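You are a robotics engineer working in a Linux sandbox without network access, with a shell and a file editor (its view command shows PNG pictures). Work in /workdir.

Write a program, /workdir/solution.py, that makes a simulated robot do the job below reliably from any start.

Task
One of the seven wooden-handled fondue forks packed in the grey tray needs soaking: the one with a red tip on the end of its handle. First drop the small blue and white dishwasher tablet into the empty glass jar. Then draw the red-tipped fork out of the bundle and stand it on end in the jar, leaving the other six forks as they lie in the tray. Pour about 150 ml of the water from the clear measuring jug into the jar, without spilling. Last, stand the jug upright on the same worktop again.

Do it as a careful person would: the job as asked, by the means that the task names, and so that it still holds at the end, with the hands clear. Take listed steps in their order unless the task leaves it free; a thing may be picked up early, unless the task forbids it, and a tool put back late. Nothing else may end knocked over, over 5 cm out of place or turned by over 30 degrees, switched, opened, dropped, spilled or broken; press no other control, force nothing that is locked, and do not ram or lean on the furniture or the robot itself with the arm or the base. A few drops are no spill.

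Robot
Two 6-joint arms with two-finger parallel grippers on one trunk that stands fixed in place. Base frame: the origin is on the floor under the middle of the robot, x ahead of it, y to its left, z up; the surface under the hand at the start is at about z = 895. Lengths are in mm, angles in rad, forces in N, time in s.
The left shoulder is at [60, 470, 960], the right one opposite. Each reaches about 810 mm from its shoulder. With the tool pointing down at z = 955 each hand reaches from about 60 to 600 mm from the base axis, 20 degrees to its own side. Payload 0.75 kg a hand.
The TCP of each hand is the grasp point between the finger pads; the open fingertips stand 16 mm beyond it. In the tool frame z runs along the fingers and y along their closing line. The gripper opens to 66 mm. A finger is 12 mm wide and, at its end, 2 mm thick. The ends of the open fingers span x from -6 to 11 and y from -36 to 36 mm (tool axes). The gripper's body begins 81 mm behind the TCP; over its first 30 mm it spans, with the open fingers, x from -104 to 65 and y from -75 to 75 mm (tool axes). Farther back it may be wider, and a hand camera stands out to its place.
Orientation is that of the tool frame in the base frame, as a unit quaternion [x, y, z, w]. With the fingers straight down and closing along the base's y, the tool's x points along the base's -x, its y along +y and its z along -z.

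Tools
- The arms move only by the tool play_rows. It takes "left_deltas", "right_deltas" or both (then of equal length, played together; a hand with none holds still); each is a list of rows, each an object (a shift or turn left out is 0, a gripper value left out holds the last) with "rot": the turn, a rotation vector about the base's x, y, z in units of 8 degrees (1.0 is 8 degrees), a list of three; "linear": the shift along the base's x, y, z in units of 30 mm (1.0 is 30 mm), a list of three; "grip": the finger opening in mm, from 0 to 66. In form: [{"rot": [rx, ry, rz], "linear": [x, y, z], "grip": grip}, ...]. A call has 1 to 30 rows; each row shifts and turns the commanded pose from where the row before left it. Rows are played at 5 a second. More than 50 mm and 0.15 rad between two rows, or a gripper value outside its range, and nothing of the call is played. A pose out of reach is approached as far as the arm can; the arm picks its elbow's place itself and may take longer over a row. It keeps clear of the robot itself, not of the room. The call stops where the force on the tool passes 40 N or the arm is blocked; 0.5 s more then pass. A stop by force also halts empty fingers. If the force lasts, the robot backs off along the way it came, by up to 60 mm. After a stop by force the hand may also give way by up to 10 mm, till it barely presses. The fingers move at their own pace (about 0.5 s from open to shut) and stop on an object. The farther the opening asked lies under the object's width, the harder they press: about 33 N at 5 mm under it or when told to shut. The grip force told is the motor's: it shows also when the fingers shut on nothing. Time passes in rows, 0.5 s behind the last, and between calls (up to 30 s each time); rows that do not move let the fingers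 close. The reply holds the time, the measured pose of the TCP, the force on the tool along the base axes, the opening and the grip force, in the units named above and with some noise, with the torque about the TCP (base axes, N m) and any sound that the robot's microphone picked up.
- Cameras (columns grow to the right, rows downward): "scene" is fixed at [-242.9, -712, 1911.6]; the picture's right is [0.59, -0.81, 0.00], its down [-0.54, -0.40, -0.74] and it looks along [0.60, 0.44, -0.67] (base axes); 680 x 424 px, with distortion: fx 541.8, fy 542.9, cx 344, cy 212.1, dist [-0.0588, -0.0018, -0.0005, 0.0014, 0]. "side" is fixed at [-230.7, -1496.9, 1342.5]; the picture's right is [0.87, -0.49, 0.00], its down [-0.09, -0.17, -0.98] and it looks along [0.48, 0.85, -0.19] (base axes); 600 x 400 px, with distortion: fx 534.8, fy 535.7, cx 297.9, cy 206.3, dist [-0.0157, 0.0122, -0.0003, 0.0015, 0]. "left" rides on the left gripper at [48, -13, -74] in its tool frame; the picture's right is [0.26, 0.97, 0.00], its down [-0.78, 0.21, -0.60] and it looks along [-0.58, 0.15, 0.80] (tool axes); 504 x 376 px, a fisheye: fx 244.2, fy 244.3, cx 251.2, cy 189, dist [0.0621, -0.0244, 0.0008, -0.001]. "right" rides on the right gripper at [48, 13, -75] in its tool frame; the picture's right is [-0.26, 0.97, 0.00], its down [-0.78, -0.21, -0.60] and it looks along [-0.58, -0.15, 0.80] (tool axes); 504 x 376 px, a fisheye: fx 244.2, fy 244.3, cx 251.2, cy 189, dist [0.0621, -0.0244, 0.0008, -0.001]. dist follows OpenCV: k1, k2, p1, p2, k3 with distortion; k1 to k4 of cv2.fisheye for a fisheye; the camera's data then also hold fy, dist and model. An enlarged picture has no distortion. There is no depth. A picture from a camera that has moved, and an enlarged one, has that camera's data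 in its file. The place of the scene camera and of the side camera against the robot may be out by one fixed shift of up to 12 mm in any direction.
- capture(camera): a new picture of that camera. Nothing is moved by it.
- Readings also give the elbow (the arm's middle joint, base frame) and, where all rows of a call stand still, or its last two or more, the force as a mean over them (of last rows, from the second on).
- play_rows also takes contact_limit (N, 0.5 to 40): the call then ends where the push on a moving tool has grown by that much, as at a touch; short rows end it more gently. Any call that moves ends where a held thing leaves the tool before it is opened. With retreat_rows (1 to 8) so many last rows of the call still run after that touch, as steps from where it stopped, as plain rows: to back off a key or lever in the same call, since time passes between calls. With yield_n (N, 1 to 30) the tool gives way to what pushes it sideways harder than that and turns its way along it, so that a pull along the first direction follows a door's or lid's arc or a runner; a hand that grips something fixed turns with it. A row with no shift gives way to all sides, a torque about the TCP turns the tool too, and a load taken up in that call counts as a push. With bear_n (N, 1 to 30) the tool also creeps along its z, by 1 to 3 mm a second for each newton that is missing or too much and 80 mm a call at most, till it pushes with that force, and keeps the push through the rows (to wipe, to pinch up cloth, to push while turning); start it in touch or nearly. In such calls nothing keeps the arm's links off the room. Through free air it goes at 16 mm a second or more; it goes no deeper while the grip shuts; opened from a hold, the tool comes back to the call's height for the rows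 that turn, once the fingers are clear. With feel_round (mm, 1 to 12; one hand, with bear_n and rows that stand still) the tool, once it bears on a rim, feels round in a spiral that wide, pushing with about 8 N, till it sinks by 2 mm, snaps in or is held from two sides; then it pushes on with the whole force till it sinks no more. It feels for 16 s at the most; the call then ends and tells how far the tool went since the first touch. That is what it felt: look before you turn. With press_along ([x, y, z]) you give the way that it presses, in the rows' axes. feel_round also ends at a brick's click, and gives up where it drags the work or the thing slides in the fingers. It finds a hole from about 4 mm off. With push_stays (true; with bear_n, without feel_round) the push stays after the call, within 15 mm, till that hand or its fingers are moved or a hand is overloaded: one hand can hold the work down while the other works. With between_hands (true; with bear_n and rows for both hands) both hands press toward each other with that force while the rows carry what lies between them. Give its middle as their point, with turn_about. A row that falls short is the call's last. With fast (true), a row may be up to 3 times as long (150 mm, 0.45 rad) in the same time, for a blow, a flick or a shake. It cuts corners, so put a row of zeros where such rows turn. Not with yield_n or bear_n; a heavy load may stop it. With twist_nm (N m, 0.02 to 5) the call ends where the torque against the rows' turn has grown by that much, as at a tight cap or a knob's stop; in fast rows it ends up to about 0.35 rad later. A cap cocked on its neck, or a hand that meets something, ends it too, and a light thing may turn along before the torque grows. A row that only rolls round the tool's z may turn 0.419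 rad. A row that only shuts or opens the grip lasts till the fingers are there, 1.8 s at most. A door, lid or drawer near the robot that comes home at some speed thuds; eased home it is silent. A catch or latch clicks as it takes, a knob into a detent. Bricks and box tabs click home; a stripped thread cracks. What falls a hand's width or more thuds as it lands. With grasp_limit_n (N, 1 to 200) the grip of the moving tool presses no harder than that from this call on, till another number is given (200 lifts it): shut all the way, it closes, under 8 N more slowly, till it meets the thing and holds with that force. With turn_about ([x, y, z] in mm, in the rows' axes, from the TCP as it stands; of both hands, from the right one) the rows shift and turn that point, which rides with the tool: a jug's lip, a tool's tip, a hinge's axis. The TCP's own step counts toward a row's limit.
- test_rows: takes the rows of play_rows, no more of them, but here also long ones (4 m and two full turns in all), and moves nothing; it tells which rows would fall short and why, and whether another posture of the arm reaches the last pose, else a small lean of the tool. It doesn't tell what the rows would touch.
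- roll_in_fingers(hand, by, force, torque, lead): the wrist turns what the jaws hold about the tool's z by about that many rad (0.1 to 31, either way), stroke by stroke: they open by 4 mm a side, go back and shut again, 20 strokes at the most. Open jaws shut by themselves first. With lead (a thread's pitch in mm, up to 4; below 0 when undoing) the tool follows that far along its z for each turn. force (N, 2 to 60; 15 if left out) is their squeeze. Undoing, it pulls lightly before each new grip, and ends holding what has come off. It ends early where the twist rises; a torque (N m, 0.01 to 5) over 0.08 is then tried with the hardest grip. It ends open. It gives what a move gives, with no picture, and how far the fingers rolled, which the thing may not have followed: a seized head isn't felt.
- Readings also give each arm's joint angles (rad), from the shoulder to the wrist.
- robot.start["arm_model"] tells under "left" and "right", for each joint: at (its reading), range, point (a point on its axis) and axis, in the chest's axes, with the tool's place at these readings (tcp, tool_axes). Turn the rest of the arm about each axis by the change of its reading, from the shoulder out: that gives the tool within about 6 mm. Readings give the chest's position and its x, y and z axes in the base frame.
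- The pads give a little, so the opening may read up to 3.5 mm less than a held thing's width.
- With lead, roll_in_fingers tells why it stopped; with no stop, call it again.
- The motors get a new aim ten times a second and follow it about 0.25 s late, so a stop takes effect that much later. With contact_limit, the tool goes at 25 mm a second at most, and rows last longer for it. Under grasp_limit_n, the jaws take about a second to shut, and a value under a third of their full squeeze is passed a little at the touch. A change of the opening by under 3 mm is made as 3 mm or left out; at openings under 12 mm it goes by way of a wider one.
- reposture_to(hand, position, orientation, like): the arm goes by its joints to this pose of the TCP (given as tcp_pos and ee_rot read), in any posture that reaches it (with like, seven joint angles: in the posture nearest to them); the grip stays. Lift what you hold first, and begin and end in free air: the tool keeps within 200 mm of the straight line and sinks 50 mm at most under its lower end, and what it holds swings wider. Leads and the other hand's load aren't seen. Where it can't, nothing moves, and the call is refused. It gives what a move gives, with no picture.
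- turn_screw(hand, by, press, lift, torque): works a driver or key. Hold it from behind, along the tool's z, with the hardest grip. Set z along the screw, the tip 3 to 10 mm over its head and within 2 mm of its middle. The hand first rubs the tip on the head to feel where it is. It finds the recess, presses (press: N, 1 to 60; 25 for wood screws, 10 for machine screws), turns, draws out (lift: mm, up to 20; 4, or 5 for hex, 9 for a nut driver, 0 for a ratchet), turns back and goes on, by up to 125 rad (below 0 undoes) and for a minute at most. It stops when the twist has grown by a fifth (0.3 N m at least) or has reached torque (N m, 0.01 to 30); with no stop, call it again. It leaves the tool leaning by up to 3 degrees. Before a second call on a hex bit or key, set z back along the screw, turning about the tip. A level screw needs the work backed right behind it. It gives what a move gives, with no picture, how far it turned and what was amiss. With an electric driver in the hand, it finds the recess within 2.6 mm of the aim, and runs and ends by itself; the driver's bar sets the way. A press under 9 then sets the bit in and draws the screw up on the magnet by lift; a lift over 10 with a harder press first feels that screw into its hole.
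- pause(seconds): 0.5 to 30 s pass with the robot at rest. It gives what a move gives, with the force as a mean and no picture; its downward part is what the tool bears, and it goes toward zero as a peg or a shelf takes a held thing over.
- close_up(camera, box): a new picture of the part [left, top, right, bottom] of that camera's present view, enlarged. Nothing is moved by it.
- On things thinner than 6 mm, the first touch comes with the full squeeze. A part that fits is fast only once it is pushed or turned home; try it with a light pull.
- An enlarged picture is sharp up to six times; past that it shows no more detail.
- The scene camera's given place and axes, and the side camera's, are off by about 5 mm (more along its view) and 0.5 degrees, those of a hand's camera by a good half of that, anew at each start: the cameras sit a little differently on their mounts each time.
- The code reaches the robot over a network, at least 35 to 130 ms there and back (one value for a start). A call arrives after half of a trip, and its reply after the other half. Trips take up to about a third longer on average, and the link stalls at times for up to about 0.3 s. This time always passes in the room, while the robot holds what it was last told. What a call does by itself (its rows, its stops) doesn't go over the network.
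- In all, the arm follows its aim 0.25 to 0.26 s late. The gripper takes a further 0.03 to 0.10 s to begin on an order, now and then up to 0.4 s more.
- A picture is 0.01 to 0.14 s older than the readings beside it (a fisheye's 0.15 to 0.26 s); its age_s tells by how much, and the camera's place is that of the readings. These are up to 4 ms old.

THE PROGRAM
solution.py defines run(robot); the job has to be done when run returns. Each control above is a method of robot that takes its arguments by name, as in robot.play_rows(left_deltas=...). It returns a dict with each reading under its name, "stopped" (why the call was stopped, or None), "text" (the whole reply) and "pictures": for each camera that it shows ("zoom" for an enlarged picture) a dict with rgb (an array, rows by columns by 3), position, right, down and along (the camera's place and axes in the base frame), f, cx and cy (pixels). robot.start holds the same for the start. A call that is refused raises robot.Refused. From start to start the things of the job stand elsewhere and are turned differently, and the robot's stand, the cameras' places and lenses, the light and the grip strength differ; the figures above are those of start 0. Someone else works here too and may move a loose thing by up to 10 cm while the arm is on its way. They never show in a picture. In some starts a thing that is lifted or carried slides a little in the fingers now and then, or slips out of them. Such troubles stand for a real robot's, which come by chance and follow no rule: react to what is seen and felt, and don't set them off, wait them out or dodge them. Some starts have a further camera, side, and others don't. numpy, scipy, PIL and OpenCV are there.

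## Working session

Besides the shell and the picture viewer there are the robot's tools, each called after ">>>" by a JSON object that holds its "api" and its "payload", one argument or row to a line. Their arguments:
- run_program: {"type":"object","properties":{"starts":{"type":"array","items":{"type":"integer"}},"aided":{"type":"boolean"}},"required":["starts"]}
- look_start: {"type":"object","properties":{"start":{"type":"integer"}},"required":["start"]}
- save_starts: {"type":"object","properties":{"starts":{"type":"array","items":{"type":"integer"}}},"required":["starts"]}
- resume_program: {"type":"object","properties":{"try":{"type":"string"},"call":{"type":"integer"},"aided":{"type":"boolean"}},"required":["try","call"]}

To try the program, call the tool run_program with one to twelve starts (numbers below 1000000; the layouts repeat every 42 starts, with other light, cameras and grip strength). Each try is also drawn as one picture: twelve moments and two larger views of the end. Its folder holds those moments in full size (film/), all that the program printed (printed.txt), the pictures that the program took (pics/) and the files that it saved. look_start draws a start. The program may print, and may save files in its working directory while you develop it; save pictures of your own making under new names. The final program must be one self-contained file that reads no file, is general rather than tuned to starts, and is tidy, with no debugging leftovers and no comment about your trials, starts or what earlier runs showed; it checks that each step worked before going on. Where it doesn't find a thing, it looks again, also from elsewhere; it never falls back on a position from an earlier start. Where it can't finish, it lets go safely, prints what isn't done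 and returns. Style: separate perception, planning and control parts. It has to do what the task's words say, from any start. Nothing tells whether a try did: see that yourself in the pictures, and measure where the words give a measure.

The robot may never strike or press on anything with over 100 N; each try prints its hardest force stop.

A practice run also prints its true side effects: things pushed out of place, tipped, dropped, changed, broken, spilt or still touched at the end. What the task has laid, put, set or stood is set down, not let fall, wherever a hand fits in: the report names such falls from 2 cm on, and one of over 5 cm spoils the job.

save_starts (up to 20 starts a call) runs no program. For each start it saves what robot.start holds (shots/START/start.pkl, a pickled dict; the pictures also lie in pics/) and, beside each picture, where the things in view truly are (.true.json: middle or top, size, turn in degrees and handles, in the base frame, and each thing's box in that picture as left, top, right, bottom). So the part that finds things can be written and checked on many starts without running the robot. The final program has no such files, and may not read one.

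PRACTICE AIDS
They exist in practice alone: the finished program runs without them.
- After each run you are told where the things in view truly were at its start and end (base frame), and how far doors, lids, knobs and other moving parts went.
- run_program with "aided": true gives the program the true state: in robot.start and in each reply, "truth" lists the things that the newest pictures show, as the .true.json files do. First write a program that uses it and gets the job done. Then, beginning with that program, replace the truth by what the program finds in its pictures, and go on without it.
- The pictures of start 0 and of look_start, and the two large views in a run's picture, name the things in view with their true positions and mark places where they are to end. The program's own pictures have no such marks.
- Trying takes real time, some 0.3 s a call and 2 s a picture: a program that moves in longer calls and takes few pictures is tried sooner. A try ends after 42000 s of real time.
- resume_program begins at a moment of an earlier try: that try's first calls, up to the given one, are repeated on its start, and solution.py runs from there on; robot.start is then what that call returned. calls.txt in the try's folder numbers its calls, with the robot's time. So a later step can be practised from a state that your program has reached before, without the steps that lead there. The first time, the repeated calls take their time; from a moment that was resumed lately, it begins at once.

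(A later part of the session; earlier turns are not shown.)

```bash
cd /workdir; ls -la . parts dev exp runs | head -120; wc -l parts/*
```

```text
.:
total 84
drwxr-xr-x 11 agent agent  4096 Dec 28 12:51 .
drwxr-xr-x 22 root  root   4096 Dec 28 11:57 ..
drwxr-xr-x  2 agent agent  4096 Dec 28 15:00 __pycache__
drwxr-xr-x  2 agent agent  4096 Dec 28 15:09 dev
drwxr-xr-x  2 agent agent  4096 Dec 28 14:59 exp
drwxr-xr-x  2 agent agent  4096 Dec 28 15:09 out
drwxr-xr-x  2 agent agent  4096 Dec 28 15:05 parts
drwxr-xr-x  2 agent agent  4096 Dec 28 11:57 pics
drwxr-xr-x 27 agent agent  4096 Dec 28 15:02 runs
drwxr-xr-x 50 agent agent  4096 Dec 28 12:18 shots
-rw-r--r--  1 agent agent 36003 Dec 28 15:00 solution.py
drwxr-xr-x  3 agent agent  4096 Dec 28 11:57 start0

dev:
total 96
drwxr-xr-x  2 agent agent 4096 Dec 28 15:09 .
drwxr-xr-x 11 agent agent 4096 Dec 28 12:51 ..
-rwxr-xr-x  1 agent agent  115 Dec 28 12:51 build.sh
-rw-r--r--  1 agent agent 1615 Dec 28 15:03 env.py
-rw-r--r--  1 agent agent  822 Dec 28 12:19 mont.py
-rw-r--r--  1 agent agent 1113 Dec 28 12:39 plot.py
-rw-r--r--  1 agent agent 1842 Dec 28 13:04 rec.py
-rw-r--r--  1 agent agent 1039 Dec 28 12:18 summ.py
-rw-r--r--  1 agent agent 1048 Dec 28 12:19 summ2.py
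-rw-r--r--  1 agent agent 2402 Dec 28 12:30 t_ba.py
-rw-r--r--  1 agent agent  801 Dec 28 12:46 t_cab.py
-rw-r--r--  1 agent agent 1715 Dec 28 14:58 t_cal.py
-rw-r--r--  1 agent agent 1079 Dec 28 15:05 t_find.py
-rw-r--r--  1 agent agent 1649 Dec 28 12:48 t_fing.py
-rw-r--r--  1 agent agent 1972 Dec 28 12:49 t_fing2.py
-rw-r--r--  1 agent agent 1192 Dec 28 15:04 t_grain.py
-rw-r--r--  1 agent agent  657 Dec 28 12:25 t_kin.py
-rw-r--r--  1 agent agent 3479 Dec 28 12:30 t_loc.py
-rw-r--r--  1 agent agent 2157 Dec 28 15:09 t_model.py
-rw-r--r--  1 agent agent 1278 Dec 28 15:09 t_model2.py
-rw-r--r--  1 agent agent 1148 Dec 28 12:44 t_prof.py
-rw-r--r--  1 agent agent 1581 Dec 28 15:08 t_true.py
-rw-r--r--  1 agent agent 1383 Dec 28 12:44 t_wire.py
-rw-r--r--  1 agent agent 1266 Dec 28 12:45 t_wire2.py

exp:
total 56
drwxr-xr-x  2 agent agent 4096 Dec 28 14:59 .
drwxr-xr-x 11 agent agent 4096 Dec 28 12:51 ..
-rw-r--r--  1 agent agent 1339 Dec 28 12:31 base.py
-rw-r--r--  1 agent agent 2791 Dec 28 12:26 collect.py
-rw-r--r--  1 agent agent  873 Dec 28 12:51 e1.py
-rw-r--r--  1 agent agent 1543 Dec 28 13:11 e2.py
-rw-r--r--  1 agent agent 2434 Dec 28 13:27 e3.py
-rw-r--r--  1 agent agent 2389 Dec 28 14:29 e3h.py
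-rw-r--r--  1 agent agent  303 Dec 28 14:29 e4.py
-rw-r--r--  1 agent agent  247 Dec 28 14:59 e5.py
-rw-r--r--  1 agent agent  864 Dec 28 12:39 fric.py
-rw-r--r--  1 agent agent 1031 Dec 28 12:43 prof.py
-rw-r--r--  1 agent agent 2392 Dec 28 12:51 survey.py
-rw-r--r--  1 agent agent  705 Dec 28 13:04 truth.py

parts:
total 68
drwxr-xr-x  2 agent agent 4096 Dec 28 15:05 .
drwxr-xr-x 11 agent agent 4096 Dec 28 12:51 ..
-rw-r--r--  1 agent agent 9061 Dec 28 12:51 a_geometry.py
-rw-r--r--  1 agent agent 4627 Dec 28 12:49 b_outline.py
-rw-r--r--  1 agent agent 8876 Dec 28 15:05 c_worktop.py
-rw-r--r--  1 agent agent 9969 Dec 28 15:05 d_things.py
-rw-r--r--  1 agent agent 6356 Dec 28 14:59 m_arm.py
-rw-r--r--  1 agent agent 5293 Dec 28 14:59 n_eyes.py

runs:
total 108
drwxr-xr-x 27 agent agent 4096 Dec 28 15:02 .
drwxr-xr-x 11 agent agent 4096 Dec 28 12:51 ..
drwxr-xr-x  4 agent agent 4096 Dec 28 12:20 004_start3
drwxr-xr-x  4 agent agent 4096 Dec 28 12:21 005_start3
drwxr-xr-x  4 agent agent 4096 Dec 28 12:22 006_start3
drwxr-xr-x  4 agent agent 4096 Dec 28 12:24 007_start5
drwxr-xr-x  4 agent agent 4096 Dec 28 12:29 008_start5
drwxr-xr-x  4 agent agent 4096 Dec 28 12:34 009_start13
drwxr-xr-x  4 agent agent 4096 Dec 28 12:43 010_start13
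drwxr-xr-x  4 agent agent 4096 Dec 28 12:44 011_start5
drwxr-xr-x  4 agent agent 4096 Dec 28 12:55 012_start2
drwxr-xr-x  4 agent agent 4096 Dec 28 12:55 012_start4
drwxr-xr-x  4 agent agent 4096 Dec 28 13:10 013_start5
drwxr-xr-x  4 agent agent 4096 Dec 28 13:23 014_start5
drwxr-xr-x  4 agent agent 4096 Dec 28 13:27 015_start5
drwxr-xr-x  4 agent agent 4096 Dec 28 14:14 016_start5
drwxr-xr-x  4 agent agent 4096 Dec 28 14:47 017_start5
drwxr-xr-x  4 agent agent 4096 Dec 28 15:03 018_start129
drwxr-xr-x  4 agent agent 4096 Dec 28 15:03 018_start176
drwxr-xr-x  4 agent agent 4096 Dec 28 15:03 018_start227
drwxr-xr-x  4 agent agent 4096 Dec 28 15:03 018_start273
drwxr-xr-x  4 agent agent 4096 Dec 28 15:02 018_start317
drwxr-xr-x  4 agent agent 4096 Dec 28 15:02 018_start361
drwxr-xr-x  4 agent agent 4096 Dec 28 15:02 018_start409
drwxr-xr-x  4 agent agent 4096 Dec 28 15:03 018_start42
drwxr-xr-x  4 agent agent 4096 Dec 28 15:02 018_start459
drwxr-xr-x  4 agent agent 4096 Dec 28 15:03 018_start85
  236 parts/a_geometry.py
   83 parts/b_outline.py
  188 parts/c_worktop.py
  219 parts/d_things.py
  126 parts/m_arm.py
  105 parts/n_eyes.py
  957 total
```

```bash
cd /workdir; cat parts/a_geometry.py parts/b_outline.py
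```

```text
import numpy as np
import cv2
from scipy import ndimage, optimize
from scipy.spatial.transform import Rotation

# ======================================================================================
# Geometry: poses are 4 x 4 matrices, lengths mm, angles rad
# ======================================================================================

X, Y, Z = np.eye(3)
DEG = np.pi / 180


def unit(v):
    v = np.asarray(v, float)
    return v / np.linalg.norm(v, axis=-1, keepdims=True)


def wrap(a):
    return (a + np.pi) % (2 * np.pi) - np.pi


def heading(yaw):
    return np.array([np.cos(yaw), np.sin(yaw), 0.0])


def rotation(vector):
    return cv2.Rodrigues(np.asarray(vector, float).reshape(3, 1))[0]


def rotvec(R):
    return Rotation.from_matrix(R).as_rotvec()


def pose(R=None, p=(0, 0, 0)):
    T = np.eye(4)
    if R is not None:
        T[:3, :3] = R
    T[:3, 3] = p
    return T


def inverse(T):
    return pose(T[:3, :3].T, -T[:3, :3].T @ T[:3, 3])


def apply(T, points):
    return np.asarray(points, float) @ T[:3, :3].T + T[:3, 3]


def shifted(T, shift):
    return pose(T[:3, :3], T[:3, 3] + shift)


def turned(T, vector, about):
    R = rotation(vector)
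    return pose(R @ T[:3, :3], about + R @ (T[:3, 3] - about))


def nudged(T, six):
    """T shifted by six[:3] and turned about its own origin by six[3:], in the outer axes."""
    return pose(rotation(six[3:]) @ T[:3, :3], T[:3, 3] + six[:3])


def difference(A, B):
    """The six numbers that nudge B into A."""
    return np.r_[A[:3, 3] - B[:3, 3], rotvec(A[:3, :3] @ B[:3, :3].T)]


def between(A, B, t):
    return nudged(A, t * difference(B, A))


def tool_axes(along, closing):
    """The tool's rotation with its fingers along one direction and closing near another."""
    z = unit(along)
    y = unit(closing - (closing @ z) * z)
    return np.column_stack([np.cross(y, z), y, z])


def tool_facing(yaw, lean):
    """Fingers down and leaning out towards yaw, with the camera looking that way."""
    return tool_axes(np.sin(lean) * heading(yaw) - np.cos(lean) * Z, heading(yaw + np.pi / 2))


class Kinematics:
    """One arm: waist, shoulder, elbow and a spherical wrist, measured off the robot's arm model."""

    def __init__(self, model, chest):
        used = [0, 1, 3, 4, 5, 6]
        point = np.array(model["point"])[used] + chest
        axis = np.array(model["axis"])[used]
        at = np.array(model["at"])[used]
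        self.sign = np.array([1, 0, 0, 1, 0, 1]) * np.sign(axis[0, 2]) + np.array([0, 1, 1, 0, 1, 0])
        self.low, self.high = np.array(model["range"])[used].T
        self.shoulder = point[1]
        upper, fore = point[2] - point[1], point[4] - point[2]
        self.upper, self.fore = np.linalg.norm(upper), np.linalg.norm(fore)
        self.hand = np.linalg.norm(np.array(model["tcp"]) + chest - point[4])
        out = heading(at[0] * self.sign[0])
        self.upper_zero = np.arctan2(upper @ out, upper[2]) - at[1]
        self.fore_zero = np.arctan2(fore @ out, fore[2]) - at[1] - at[2]

    def from_reading(self, angles):
        return np.array(angles, float)[[0, 1, 3, 4, 5, 6]] * self.sign

    def to_reading(self, q):
        return [float(a) for a in np.insert(q * self.sign, 2, 0.0)]

    @staticmethod
    def _about(axis, angle):
        c, s = np.cos(angle), np.sin(angle)
        R = np.zeros(np.shape(angle) + (3, 3))
        i, j = (axis + 1) % 3, (axis + 2) % 3
        R[..., axis, axis], R[..., i, i], R[..., j, j], R[..., i, j], R[..., j, i] = 1, c, c, -s, s
        return R

    def chain(self, q):
        """Elbow, wrist, tool pose and joint axes for joint angles of shape (..., 6)."""
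        q = np.asarray(q, float)
        waist = self._about(2, q[..., 0])
        upper = waist @ self._about(1, q[..., 1] + self.upper_zero)
        fore = waist @ self._about(1, q[..., 1] + q[..., 2] + self.fore_zero)
        rolled = fore @ self._about(2, q[..., 3])
        R = rolled @ self._about(1, q[..., 4]) @ self._about(2, q[..., 5])
        elbow = self.shoulder + self.upper * upper[..., 2]
        wrist = elbow + self.fore * fore[..., 2]
        T = np.zeros(q.shape[:-1] + (4, 4))
        T[..., :3, :3], T[..., :3, 3], T[..., 3, 3] = R, wrist + self.hand * R[..., 2], 1
        axes = np.stack([waist[..., 2], waist[..., 1], waist[..., 1], fore[..., 2], rolled[..., 1], R[..., 2]], -2)
        return elbow, wrist, T, axes

    def forward(self, q):
        return self.chain(q)[2]

    def solve(self, T, flip=False):
        """Elbow-up joint angles for poses (..., 4, 4); NaN where the wrist is out of reach."""
        R = T[..., :3, :3]
        w = T[..., :3, 3] - self.hand * R[..., 2] - self.shoulder
        q = np.zeros(w.shape[:-1] + (6,))
        q[..., 0] = np.arctan2(w[..., 1], w[..., 0])
        d = np.linalg.norm(w, axis=-1)
        with np.errstate(invalid="ignore"):
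            bend = np.arccos((d * d - self.upper ** 2 - self.fore ** 2) / (2 * self.upper * self.fore))
        lean = np.arccos(w[..., 2] / d) - np.arctan2(self.fore * np.sin(bend), self.upper + self.fore * np.cos(bend))
        q[..., 1] = lean - self.upper_zero
        q[..., 2] = lean + bend - self.fore_zero - q[..., 1]
        M = np.swapaxes(self._about(2, q[..., 0]) @ self._about(1, lean + bend), -1, -2) @ R
        s = -1 if flip else 1
        q[..., 3] = np.arctan2(s * M[..., 1, 2], s * M[..., 0, 2])
        q[..., 4] = s * np.arccos(np.clip(M[..., 2, 2], -1, 1))
        q[..., 5] = np.arctan2(s * M[..., 2, 1], -s * M[..., 2, 0])
        return q

    def track(self, poses, q):
        """Joint angles along poses (n, 4, 4), each nearest to the one before, beginning near q."""
        both = np.stack([self.solve(poses), self.solve(poses, flip=True)], 1)
        path = []
        for pair in both:
            steps = wrap(pair - q)
            q = q + steps[np.argmin(np.abs(steps).sum(1))]
            path.append(q)

    def slack(self, q):
        """The least distance to a joint's end, in rad; negative where there is no solution."""
        room = np.minimum(q - self.low, self.high - q)
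        room[..., 2] = np.minimum(room[..., 2], q[..., 2] + self.fore_zero - self.upper_zero)
        return np.nan_to_num(room.min(-1), nan=-1.0)


class Camera:
    """A picture with its lens and the pose of the camera that took it."""

    def __init__(self, shot):
        self.rgb = np.asarray(shot["rgb"])
        axes = np.column_stack([shot["right"], shot["down"], shot["along"]])
        self.told = pose(Rotation.from_matrix(axes).as_matrix(), shot["position"])
        self.T = self.told.copy()
        self.focal = np.array([shot["f"], shot.get("fy", shot["f"])], float)
        self.centre = np.array([shot["cx"], shot["cy"]], float)
        self.fisheye = shot.get("model") == "fisheye"
        self.dist = np.array(shot.get("dist", np.zeros(5)), float)
        self.size = np.array(self.rgb.shape[1::-1])

    @property
    def position(self):
        return self.T[:3, 3]

    def _bend(self, theta):
        t, k = theta * theta, self.dist
        return theta * (1 + t * (k[0] + t * (k[1] + t * (k[2] + t * k[3]))))

    def _distort(self, xy):
        x, y = xy[..., 0], xy[..., 1]
        k1, k2, p1, p2, k3 = self.dist
        r = np.minimum(x * x + y * y, 1.5)
        g = 1 + r * (k1 + r * (k2 + r * k3))
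        return np.stack([x * g + 2 * p1 * x * y + p2 * (r + 2 * x * x), y * g + p1 * (r + 2 * y * y) + 2 * p2 * x * y], -1)

    def project(self, points, T=None):
        T = self.T if T is None else T
        c = (np.asarray(points, float) - T[:3, 3]) @ T[:3, :3]
        if self.fisheye:
            r = np.maximum(np.hypot(c[..., 0], c[..., 1]), 1e-9)
            xy = c[..., :2] * (self._bend(np.minimum(np.arctan2(r, c[..., 2]), 1.45)) / r)[..., None]
        else:
            xy = self._distort(c[..., :2] / np.maximum(c[..., 2:], 1e-3))
        return xy * self.focal + self.centre

    def own_rays(self, pixels):
        """Unit rays through pixels, in the camera's axes."""
        seen = (np.asarray(pixels, float) - self.centre) / self.focal
        if self.fisheye:
            r = np.maximum(np.linalg.norm(seen, axis=-1, keepdims=True), 1e-9)
            theta = r.copy()
            for _ in range(6):
                theta += r - self._bend(theta)
            return np.concatenate([seen / r * np.sin(theta), np.cos(theta)], -1)
        xy = seen.copy()
        for _ in range(6):
            xy += seen - self._distort(xy)
        return unit(np.concatenate([xy, np.ones_like(xy[..., :1])], -1))

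    def rays(self, pixels):
        return self.own_rays(pixels) @ self.T[:3, :3].T

    def on_level(self, pixels, z):
        d = self.rays(pixels)
        return self.position + d * ((z - self.position[2]) / np.minimum(d[..., 2], -1e-3))[..., None]

    def sees(self, pixels, margin=2):
        inside = np.all((pixels >= margin) & (pixels <= self.size - 1 - margin), -1)
        if self.fisheye:
            inside &= np.linalg.norm((pixels - self.centre) / self.focal, axis=-1) < 1.06
        return inside


# ======================================================================================
# Perception: fitting the outline of a known shape to pictures
# ======================================================================================


def sample(image, pixels):
    """The picture's values at pixels of any shape (..., 2)."""
    flat = np.asarray(pixels, np.float32).reshape(-1, 2)
    rows = np.resize(flat, (len(flat) // 1024 + 1, 1024, 2))
    values = cv2.remap(image, rows, None, cv2.INTER_LINEAR, borderMode=cv2.BORDER_REPLICATE)
    return values.reshape((-1,) + image.shape[2:])[:len(flat)].reshape(pixels.shape[:-1] + image.shape[2:])


def strokes(points, length=None):
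    """A polyline as short straight pieces, shape (n, 2, 3)."""
    points = np.asarray(points, float)
    if length:
        parts = [np.linspace(a, b, max(round(np.linalg.norm(b - a) / length), 1), endpoint=False)
                 for a, b in zip(points, points[1:])]
        points = np.concatenate(parts + [points[-1:]])
    return np.stack([points[:-1], points[1:]], 1)


def edge_evidence(camera, ends, offsets, depth):
    """How much the picture differs between the two sides of each stroke, moved sideways by offsets."""
    tangent = ends[:, 1] - ends[:, 0]
    normal = unit(tangent[:, ::-1] * [1, -1] + 1e-9)
    step = offsets[1] - offsets[0]
    n = max(int(round(depth / step)), 2)
    across = offsets[0] + (np.arange(len(offsets) + 2 * n - 1) - n + 0.5) * step
    along = np.linspace(0.04, 0.96, 12)
    pixels = (ends[:, None, None, 0] + across[None, :, None, None] * normal[:, None, None]
              + along[None, None, :, None] * tangent[:, None, None])
    values = sample(camera.rgb.astype(np.float32), pixels).astype(float)
    channels = np.stack([values.mean(-1), values[..., 0] - values[..., 2]], -1)
    floor = np.array([3.0, 3.0]) ** 2
    sums = [np.cumsum(np.pad((channels ** k).mean(2), ((0, 0), (1, 0), (0, 0))), 1) for k in (1, 2)]
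    mean, square = [(s[:, n:] - s[:, :-n]) / n for s in sums]
    spread = np.maximum(square - mean ** 2, 0) + floor
    both = (spread[:, n:] + spread[:, :-n]) / 2 + (mean[:, n:] - mean[:, :-n]) ** 2 / 4
    score = (np.log(both) - np.log(spread[:, n:] * spread[:, :-n]) / 2).sum(-1)
    score[~camera.sees(pixels[:, n:-n + 1, 6], 3)] = 0
    return score, normal


def fit_outline(outline, cameras, start, spread, reaches, depth=3.0):
    """Adjust the numbers of a shape till its outline lies on edges in the pictures.

    outline(numbers, camera) gives strokes in space; it is searched for within each of reaches
    (mm) in turn. Returns the numbers and the mean evidence under each picture's strokes.
    """
    start, spread = np.array(start, float), np.array(spread, float)
    numbers = start.copy()
    for reach in reaches:
        grid = np.linspace(-reach, reach, 2 * int(np.clip(reach * 3, 8, 30)) + 1)
        scores, slopes, owner = [], [], []
        for index, camera in enumerate(cameras):
            space = outline(numbers, camera)
            ends = camera.project(space)
            scale = camera.focal[0] / np.median(np.linalg.norm(space[:, 0] - camera.position, axis=1))
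            score, normal = edge_evidence(camera, ends, grid * scale, max(depth * scale, 2.5))
            moved = [camera.project(outline(numbers + 0.01 * d, camera)) - ends for d in np.diag(spread)]
            used = camera.sees(ends.mean(1), 4)
            slopes.append((np.einsum("pnek,nk->np", moved, normal) / (0.02 * scale))[used])
            scores.append(np.sqrt(np.maximum(score[used], 0)))
            owner.append(np.full(used.sum(), index))
        score, slope, owner = np.concatenate(scores), np.concatenate(slopes), np.concatenate(owner)
        if len(score) < 4:
            return numbers, np.zeros(len(cameras))
        step, drawn = np.zeros(len(start)), (numbers - start) / spread
        for width in np.repeat(np.geomspace(reach * 0.7, max(reach / 8, 0.5), 6), 4):
            near = np.exp(-0.5 * ((grid - (slope @ step)[:, None]) / width) ** 2)
            odds = near * np.exp(6 * np.minimum(score, 1.5))
            total = odds.sum(1) + 1e-9
            trust = total / (total + 20 * near.sum(1) + 1e-9) / max(width / 2, 0.5) ** 2
            aim = odds @ grid / total
            step = np.linalg.solve((slope.T * trust) @ slope + np.eye(len(start)), (slope.T * trust) @ aim - drawn)
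        numbers = numbers + step * spread
    near = np.abs(grid - (slope @ step)[:, None]) < 0.8
    under = (score * near).max(1)
    return numbers, np.array([under[owner == i].mean() if (owner == i).any() else 0.0 for i in range(len(cameras))])
```

```bash
cd /workdir; cat parts/c_worktop.py
```

```text
# ======================================================================================
# Perception: the worktop's speckle as a ruler for every camera
# ======================================================================================

TOP = 895.0  # height of the worktop
MAP_FROM, MAP_SIZE = np.array([160, -700]), (760, 1360)  # one cell a millimetre


def on_top(xy, height=0.0):
    xy = np.asarray(xy, float)[..., :2]
    return np.concatenate([xy, np.full(xy.shape[:-1] + (1,), TOP + height)], -1)


def map_cells(step):
    x, y = [MAP_FROM[k] + (np.arange(MAP_SIZE[k] // step) + 0.5) * step - 0.5 for k in (0, 1)]
    return np.stack(np.meshgrid(x, y, indexing="ij"), -1)


def blur(image, sigma):
    return cv2.GaussianBlur(np.asarray(image, np.float32), (0, 0), sigma)


class TopView:
    """A picture laid out on the plane of the worktop."""

    def __init__(self, camera):
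        cells = on_top(map_cells(4))
        pixels = camera.project(cells).astype(np.float32)
        seen = camera.sees(pixels) & ((cells - camera.position) @ camera.T[:3, 2] > 0)
        J = np.stack([np.gradient(pixels, axis=0), np.gradient(pixels, axis=1)], -1).astype(float) / 4
        total, area = (J ** 2).sum((-1, -2)), np.abs(np.linalg.det(J))
        detail = np.sqrt(np.maximum(total - np.sqrt(np.maximum(total ** 2 - 4 * area ** 2, 0)), 0) / 2) * seen
        size = MAP_SIZE[::-1]
        self.camera = camera
        self.detail = cv2.resize(detail.astype(np.float32), size, interpolation=cv2.INTER_NEAREST)  # pixels per mm
        self.rgb = cv2.remap(camera.rgb, cv2.resize(pixels, size), None, cv2.INTER_LINEAR)
        grey = np.log(self.rgb.mean(-1, dtype=np.float32) + 12)
        self.speckle = np.clip(blur(grey, 1.0) - blur(grey, 5.0), -0.6, 0.6)
        slope = np.array(np.gradient(self.speckle))
        gx, gy = slope / np.maximum(np.hypot(*slope) / 0.12, 1)
        xx, xy, yy = blur(gx * gx, 4), blur(gx * gy, 4), blur(gy * gy, 4)
        self.grain = np.sqrt(np.maximum((xx + yy) / 2 - np.hypot((xx - yy) / 2, xy), 0))  # blind to straight edges
        self.grainy = (self.grain > 0.02) & (self.detail > 0.25)
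        self.bare = (self.grain > 0.03) & (self.detail > 0.25)  # no glass in between


class Worktop:
    """A map of the speckle, against which a camera's true pose is found."""

    PATCH = 15

    def __init__(self, views):
        self.sum, self.weight = np.zeros(MAP_SIZE, np.float32), np.zeros(MAP_SIZE, np.float32)
        for view in views:
            self.add(view)

    def add(self, view, weight=1.0):
        inner = cv2.distanceTransform(view.grainy.astype(np.uint8), cv2.DIST_L2, 3)
        weight = weight * np.clip(inner / 6 - 0.5, 0, 1) * np.minimum(view.detail, 1) ** 2
        self.sum += weight * view.speckle
        self.weight += weight
        self.speckle = self.sum / (self.weight + 1e-3)

    def _matches(self, view, reach, most):
        """Pairs of places, in the view and on the map, with the same speckle."""
        h = self.PATCH
        usable = cv2.blur(view.grainy.astype(np.float32), (2 * h, 2 * h)) > 0.93
        stride = int(np.clip(np.sqrt(usable.sum() / most), 8, 40))
        padded = np.pad(self.speckle, reach + h)
        pairs = []
        for i, j in np.argwhere(usable[h:-h:stride, h:-h:stride]) * stride + h:
            patch = view.speckle[i - h:i + h + 1, j - h:j + h + 1]
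            around = padded[i:i + 2 * (reach + h) + 1, j:j + 2 * (reach + h) + 1]
            if around.std() < 0.02:
                continue
            r = cv2.matchTemplate(around + self._dither(around.shape), patch, cv2.TM_CCOEFF_NORMED)
            _, best, _, (b, a) = cv2.minMaxLoc(r)
            if best > 0.5 and 0 < a < 2 * reach and 0 < b < 2 * reach:
                da = (r[a - 1, b] - r[a + 1, b]) / (2 * (r[a - 1, b] + r[a + 1, b]) - 4 * best - 1e-9)
                db = (r[a, b - 1] - r[a, b + 1]) / (2 * (r[a, b - 1] + r[a, b + 1]) - 4 * best - 1e-9)
                pairs.append((i, j, i + a + da - reach, j + b + db - reach))
        pairs = np.array(pairs).reshape(-1, 2, 2) + MAP_FROM
        return pairs[:, 0], pairs[:, 1]

    @staticmethod
    def _dither(shape):
        """Keeps the correlation defined where the map is blank."""
        return (np.indices(shape).sum(0) % 2).astype(np.float32) * 0.02

    def locate(self, camera, reaches, doubt):
        """Correct the camera's pose, thought to be off by doubt (mm); returns the matched pixels and places."""
        first = camera.T.copy()
        spread = doubt * np.array([1, 1, 1, 0.005, 0.005, 0.005])
        numbers = np.zeros(6)
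        for reach in reaches:
            seen, places = self._matches(TopView(camera), reach, 150)
            agree = cv2.findHomography(seen, places, cv2.RANSAC, 4.0 if reach > 15 else 1.5)[1] if len(seen) >= 12 else None
            if agree is None or agree.sum() < 12:
                camera.T = first
                return None
            agree = agree.ravel() > 0
            pixels, places = camera.project(on_top(seen[agree])), on_top(places[agree])
            numbers = optimize.least_squares(
                lambda n: np.r_[2 * (camera.project(places, nudged(first, n * spread)) - pixels).ravel(), n],
                numbers, loss="soft_l1").x
            camera.T = nudged(first, numbers * spread)
        return pixels, places


def finger_outline(opening):
    """The edges of the two fingers that the hand's camera sees against the room, in the tool frame."""
    edges = [([-1.7, 0, 14], [-11.3, 0, -46]), ([-1.5, 0, 16.1], [7, 0, 16.1]), ([8.8, 2, 14], [21.3, 12.8, -34])]
    return np.concatenate([strokes((np.array(edge) + [0, opening / 2, 0]) * [1, side, 1], 6)
                           for edge in edges for side in (-1, 1)])


def fit_mount(mount, shots):
    """The camera's true pose in the tool frame, from (picture, opening) pairs that show the fingers."""
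    cameras = {}
    for shot, opening in shots:
        camera = cameras.setdefault(round(opening / 5), Camera(shot))
        camera.rgb, camera.T, camera.opening = np.maximum(camera.rgb, shot["rgb"]), mount, opening

    def outline(numbers, camera):
        return apply(mount @ inverse(nudged(mount, numbers)), finger_outline(camera.opening))

    spread = [2.5] * 3 + [0.3 * DEG] * 3
    numbers, _ = fit_outline(outline, list(cameras.values()), np.zeros(6), spread, (7, 3, 1.5), depth=1.5)
    return nudged(mount, numbers)


class Calibration:
    """How one arm truly stands, given its readings: joint offsets and the camera's mount."""

    OFFSET_SPREAD = np.array([0.5, 0.7, 0.7, 1.5, 1.5, 4.0]) * DEG
    SPREAD = np.r_[OFFSET_SPREAD, [0.3 * DEG] * 3, [0.4] * 3]

    def __init__(self, kinematics, mount):
        self.kinematics, self.seat = kinematics, mount
        self.numbers = np.zeros(12)
        self.sightings = []  # joint readings, pixels, places on the worktop, camera

    @property
    def offsets(self):
        return self.numbers[:6] * self.OFFSET_SPREAD

    def mount(self, numbers=None):
        n = (self.numbers if numbers is None else numbers) * self.SPREAD
        return shifted(turned(self.seat, n[6:9], np.array([3.0, 0, 10])), n[9:])

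    def camera_pose(self, q, numbers=None):
        n = self.numbers if numbers is None else numbers
        return self.kinematics.forward(q + n[:6] * self.OFFSET_SPREAD) @ self.mount(n)

    def add(self, q, pixels, places, camera):
        some = np.linspace(0, len(pixels) - 1, min(len(pixels), 40)).astype(int)
        self.sightings.append((q, pixels[some], places[some], camera))

    def misfit(self, numbers, move=lambda places: places):
        errors = [(camera.project(move(places), self.camera_pose(q, numbers)) - pixels).ravel()
                  for q, pixels, places, camera in self.sightings]
        return np.concatenate(errors + [numbers])


def calibrate_together(scene_pose, calibrations):
    """Fit the scene camera's pose and the arms' offsets to the same sightings; returns that pose."""
    spread = np.r_[[9.0] * 3, [0.5 * DEG] * 3]

    def mover(numbers):
        true = nudged(scene_pose, numbers * spread)

        def move(places):
            rays = (places - scene_pose[:3, 3]) @ scene_pose[:3, :3] @ true[:3, :3].T
            return true[:3, 3] + rays * (TOP - true[2, 3]) / rays[:, 2:]
        return move

    def misfit(n):
        move = mover(n[:6])
        return np.concatenate([n[:6]] + [c.misfit(m, move) for c, m in zip(calibrations, n[6:].reshape(-1, 12))])

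    fit = optimize.least_squares(misfit, np.zeros(6 + 12 * len(calibrations))).x
    for calibration, numbers in zip(calibrations, fit[6:].reshape(-1, 12)):
        calibration.numbers = numbers
        calibration.sightings = [(q, pixels, mover(fit[:6])(places), camera)
                                 for q, pixels, places, camera in calibration.sightings]
    return nudged(scene_pose, fit[:6] * spread)
```

```bash
cd /workdir; cat parts/d_things.py
```

```text
# ======================================================================================
# Perception: the things of the job. Each has a frame at the middle of its foot, z upward;
# the jug's spout lies along x; the fork's frame is at its red tip, with z towards the prongs.
# ======================================================================================

TABLET_SIZE = np.array([36.0, 26.0, 14.0])
JAR_HEIGHT, JAR_FLOOR, JAR_BORE, JAR_MOUTH = 125.0, 6.0, 41.0, 35.0
JAR_PROFILE = np.array([(43, 2), (44, 10), (44, 97), (38, 110), (38, JAR_HEIGHT)])  # radius, height
JUG_HEIGHT = 140.0
JUG_PROFILE = np.array([(43, 1), (48, JUG_HEIGHT)])
JUG_HANDLE = np.array([(-52, 0, 118.7), (-73, 0, 117.5), (-83, 0, 114), (-88, 0, 105), (-87.3, 0, 87),
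                       (-86.7, 0, 68), (-86, 0, 50), (-82, 0, 40), (-73, 0, 34.5), (-50, 0, 30)])
HANDLE_RADIUS = 6.2
FORK_LENGTH, FORK_HANDLE, FORK_RADIUS = 246.0, 100.0, 5.0


def standing(x, y, yaw=0.0):
    return pose(rotation(yaw * Z), on_top([x, y]))


def yaw_of(T):
    return np.arctan2(T[1, 0], T[0, 0])


def ring(radius, height, angles):
    return np.stack(np.broadcast_arrays(radius * np.cos(angles), radius * np.sin(angles), height), -1)


def facing_arc(eye, radius, height, half=70 * DEG, count=8):
    """The part of a level circle that faces the eye."""
    return strokes(ring(radius, height, np.arctan2(eye[1], eye[0]) + np.linspace(-half, half, count + 1)))


def vessel_outline(profile, eye):
    """Flanks, rim and foot of a round vessel, as seen from eye in its own frame."""
    heights = np.linspace(profile[0, 1] + 4, profile[-1, 1], 9)
    radii = np.interp(heights, profile[:, 1], profile[:, 0])
    bearing, aside = np.arctan2(eye[1], eye[0]), np.arccos(np.minimum(radii / np.hypot(*eye[:2]), 0.9))
    flanks = [strokes(ring(radii, heights, bearing + side * aside)) for side in (-1, 1)]
    return np.concatenate(flanks + [strokes(ring(*profile[-1], np.linspace(0.4, 2 * np.pi - 0.4, 19))),
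                                    facing_arc(eye, *profile[0])])


def tube_outline(line, radius, eye):
    """The two flanks of a round bar along a line of points."""
    pieces = strokes(line)
    aside = radius * unit(np.cross(pieces[:, 1] - pieces[:, 0], pieces.mean(1) - eye))[:, None]
    return np.concatenate([pieces + aside, pieces - aside])


def jar_outline(eye):
    return vessel_outline(JAR_PROFILE, eye)


def jug_body_outline(eye):
    return vessel_outline(JUG_PROFILE, eye)


def jug_outline(eye):
    return np.concatenate([jug_body_outline(eye), tube_outline(JUG_HANDLE, HANDLE_RADIUS, eye)])


def tablet_outline(eye):
    """The border of the blue upper half."""
    sides = []
    for out, along in ((X, Y), (-X, Y), (Y, X), (-Y, X)):
        middle = out * TABLET_SIZE / 2
        height = TABLET_SIZE[2] / (2 if (eye - middle) @ out > 0 else 1)
        sides.append(strokes(middle + height * Z + np.outer(np.linspace(-0.4, 0.4, 4), along * TABLET_SIZE)))
    return np.concatenate(sides)


def fork_outline(eye):
    across = unit(np.cross(Z, eye)) * FORK_RADIUS * 0.7
    ends = [[[*across[:2], z], [*-across[:2], z]] for z in (0.0, 10.0)]
    return np.concatenate([tube_outline(np.outer(np.linspace(2, FORK_HANDLE - 5, 9), Z), FORK_RADIUS, eye), ends])


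def fit_thing(shape, T, cameras, shift, turn, reaches, depth=3.0, about=(0, 0, 0)):
    """Refine a thing's pose, doubtful by shift (mm) and turn (rad) along the base's axes; also the evidence."""
    spread = np.r_[np.broadcast_to(shift, 3), np.broadcast_to(turn, 3)].astype(float)
    free, pivot = spread > 0, pose(p=about)

    def placed(numbers):
        six = np.zeros(6)
        six[free] = numbers
        return nudged(T @ pivot, six) @ inverse(pivot)

    def outline(numbers, camera):
        P = placed(numbers)
        return apply(P, shape(apply(inverse(P), camera.position)))

    cameras = [c for c in cameras if c.sees(c.project(outline(0 * spread[free], c))).mean() > 0.4]
    if not cameras:
        return T, 0.0
    numbers, evidence = fit_outline(outline, cameras, 0 * spread[free], spread[free], reaches, depth)
    return placed(numbers), float(np.mean(np.sort(evidence)[::-1][:(len(evidence) + 1) // 2]))


def peaks(points, scores, apart, count):
    """The best points, no two of them near each other."""
    chosen = []
    while len(chosen) < count and len(points):
        chosen.append(points[np.argmax(scores)])
        far = np.linalg.norm(points - chosen[-1], axis=1) > apart
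        points, scores = points[far], scores[far]
    return chosen


def veiled_places(views, count):
    """Places where something round, pale and of a jar's size hides the worktop's speckle."""
    covered = ~np.any([view.bare for view in views], 0) & np.any([view.detail > 0.3 for view in views], 0)
    room = cv2.distanceTransform(covered.astype(np.uint8), cv2.DIST_L2, 3)
    places = np.argwhere(room[::5, ::5] > 22) * 5 + MAP_FROM
    turn = np.r_[np.linspace(-90, 90, 7), [-90, 90] * 3, np.linspace(90, 270, 7)] * DEG
    height = np.r_[np.zeros(7), np.repeat([30, 60, 90], 2), np.full(7, 125)]
    scores = np.zeros(len(places))
    for view in views:
        eye = view.camera.position
        angles = np.arctan2(eye[1] - places[:, 1], eye[0] - places[:, 0])[:, None] + turn

        def behind(layer, radius):
            points = on_top(places)[:, None] + ring(radius, height, angles)
            ground = eye + (points - eye) * ((eye[2] - TOP) / np.maximum(eye[2] - points[..., 2], 1))[..., None]
            return sample(np.pad(layer[1:-1, 1:-1].astype(np.float32), 1), (ground[..., :2] - MAP_FROM)[..., ::-1])

        colour = blur(view.rgb, 3)
        pale = (np.ptp(colour, axis=-1) < 0.25 * colour.max(-1)) & (colour.max(-1) > 60) & (view.detail > 0.25)
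        bare_inside = behind(view.bare, 34) + behind(view.bare, 15)
        scores += (behind(view.bare, 55) * behind(pale & ~view.bare, 34) - 2 * bare_inside).sum(1)
    return peaks(places[scores > 3], scores[scores > 3], 45, count)


def handle_yaw(xy, cameras):
    """The jug's turn at which its handle is best seen."""
    yaws = np.arange(0, 360, 4) * DEG
    poses, total = [standing(*xy, yaw) for yaw in yaws], np.zeros(len(yaws))
    for camera in cameras:
        space = [apply(T, tube_outline(JUG_HANDLE, HANDLE_RADIUS, apply(inverse(T), camera.position))) for T in poses]
        scale = camera.focal[0] / np.linalg.norm(on_top(xy, 70) - camera.position)
        ends = camera.project(np.concatenate(space))
        score = edge_evidence(camera, ends, np.linspace(-2, 2, 7) * scale, max(4 * scale, 2.5))[0]
        score = np.minimum(np.sqrt(np.maximum(score.max(1), 0)), 1.2).reshape(len(yaws), 2, -1).min(1).mean(1)
        total += score - np.median(score)
    return yaws[np.argmax(total)]


def find_vessels(cameras, views):
    """Fits of jar and jug at each veiled place, as two lists of (evidence, pose), the best first."""
    jars, jugs = [], []
    for xy in veiled_places(views, 4):
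        for shape, fits in ((jar_outline, jars), (jug_body_outline, jugs)):
            T, evidence = fit_thing(shape, standing(*xy), cameras, (8, 8, 0), 0, (16, 6, 3))
            fits.append((evidence, T))
    return [sorted(fits, key=lambda fit: -fit[0]) for fits in (jars, jugs)]


def colour_blobs(camera, mask, height, least, most):
    """Patches of a mask with an area between least and most (mm2), as points at a height over the worktop."""
    count, labels, stats, _ = cv2.connectedComponentsWithStats(mask.astype(np.uint8))
    blobs = []
    for label in np.flatnonzero(stats[1:, cv2.CC_STAT_AREA] >= 6) + 1:
        pixels = np.argwhere(labels == label)[:, ::-1]
        points = camera.on_level(pixels, TOP + height)
        area = len(pixels) * (np.linalg.norm(points.mean(0) - camera.position) / camera.focal[0]) ** 2
        if least < area < most and camera.sees(pixels).all() and np.all(np.abs(points.mean(0)[:2] - [450, -50]) < [330, 560]):
            blobs.append(points)
    return blobs


def agreed(points, within):
    """The mean of the largest group of points that lie together, or None."""
    if not len(points):
        return None
    points = np.array(points)
    near = np.linalg.norm(points[:, None] - points, axis=-1) < within
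    return points[near[np.argmax(near.sum(1))]].mean(0)


def channels(camera):
    return np.moveaxis(blur(camera.rgb, 0.7) + 8, -1, 0)


def find_tablet(cameras):
    """The tablet lying on the worktop, or None."""
    blobs = []
    for camera in cameras:
        r, g, b = channels(camera)
        blobs += colour_blobs(camera, (b > 1.22 * r) & (g > 1.1 * r) & (b > g) & (b > 90), 11, 400, 1700)
    middle = agreed([blob.mean(0) for blob in blobs], 15)
    if middle is None:
        return None
    fits = [fit_thing(tablet_outline, standing(*middle[:2], yaw), cameras, (4, 4, 0), (0, 0, 0.3), (6, 3, 1.5), 2.0)
            for yaw in np.arange(0, 180, 30) * DEG]
    return max(fits, key=lambda fit: fit[1])[0]


def red_tips(camera, height):
    r, g, b = channels(camera)
    return [blob.mean(0) for blob in colour_blobs(camera, (r > 1.9 * g) & (b > 0.8 * g) & (r > 70), height, 30, 260)]


def find_fork(cameras):
    """The red-tipped fork with its handle resting on the tray's rim, or None."""
    tip = agreed([tip for camera in cameras for tip in red_tips(camera, 36)], 8)
    if tip is None:
        return None
    ways = [np.cos(7 * DEG) * heading(yaw) - np.sin(7 * DEG) * Z for yaw in np.arange(0, 360, 1.5) * DEG]
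    lines = tip + np.array(ways)[:, None] * np.arange(10, FORK_HANDLE - 10, 2)[:, None]
    wood = 0
    for camera in cameras:
        r, _, b = channels(camera)
        pixels = camera.project(lines)
        wood = wood + ((sample(r / b, pixels) > 1.4) & camera.sees(pixels)).mean(1)
    way = ways[np.argmax(ndimage.gaussian_filter1d(wood, 1.5, mode="wrap"))]
    T = pose(tool_axes(way, Z), tip - 4.5 * way - Z)
    return fit_thing(fork_outline, T, cameras, (2, 2, 1), (0.01, 0.01, 0.03), (3, 1.5), 2.0)[0]
```

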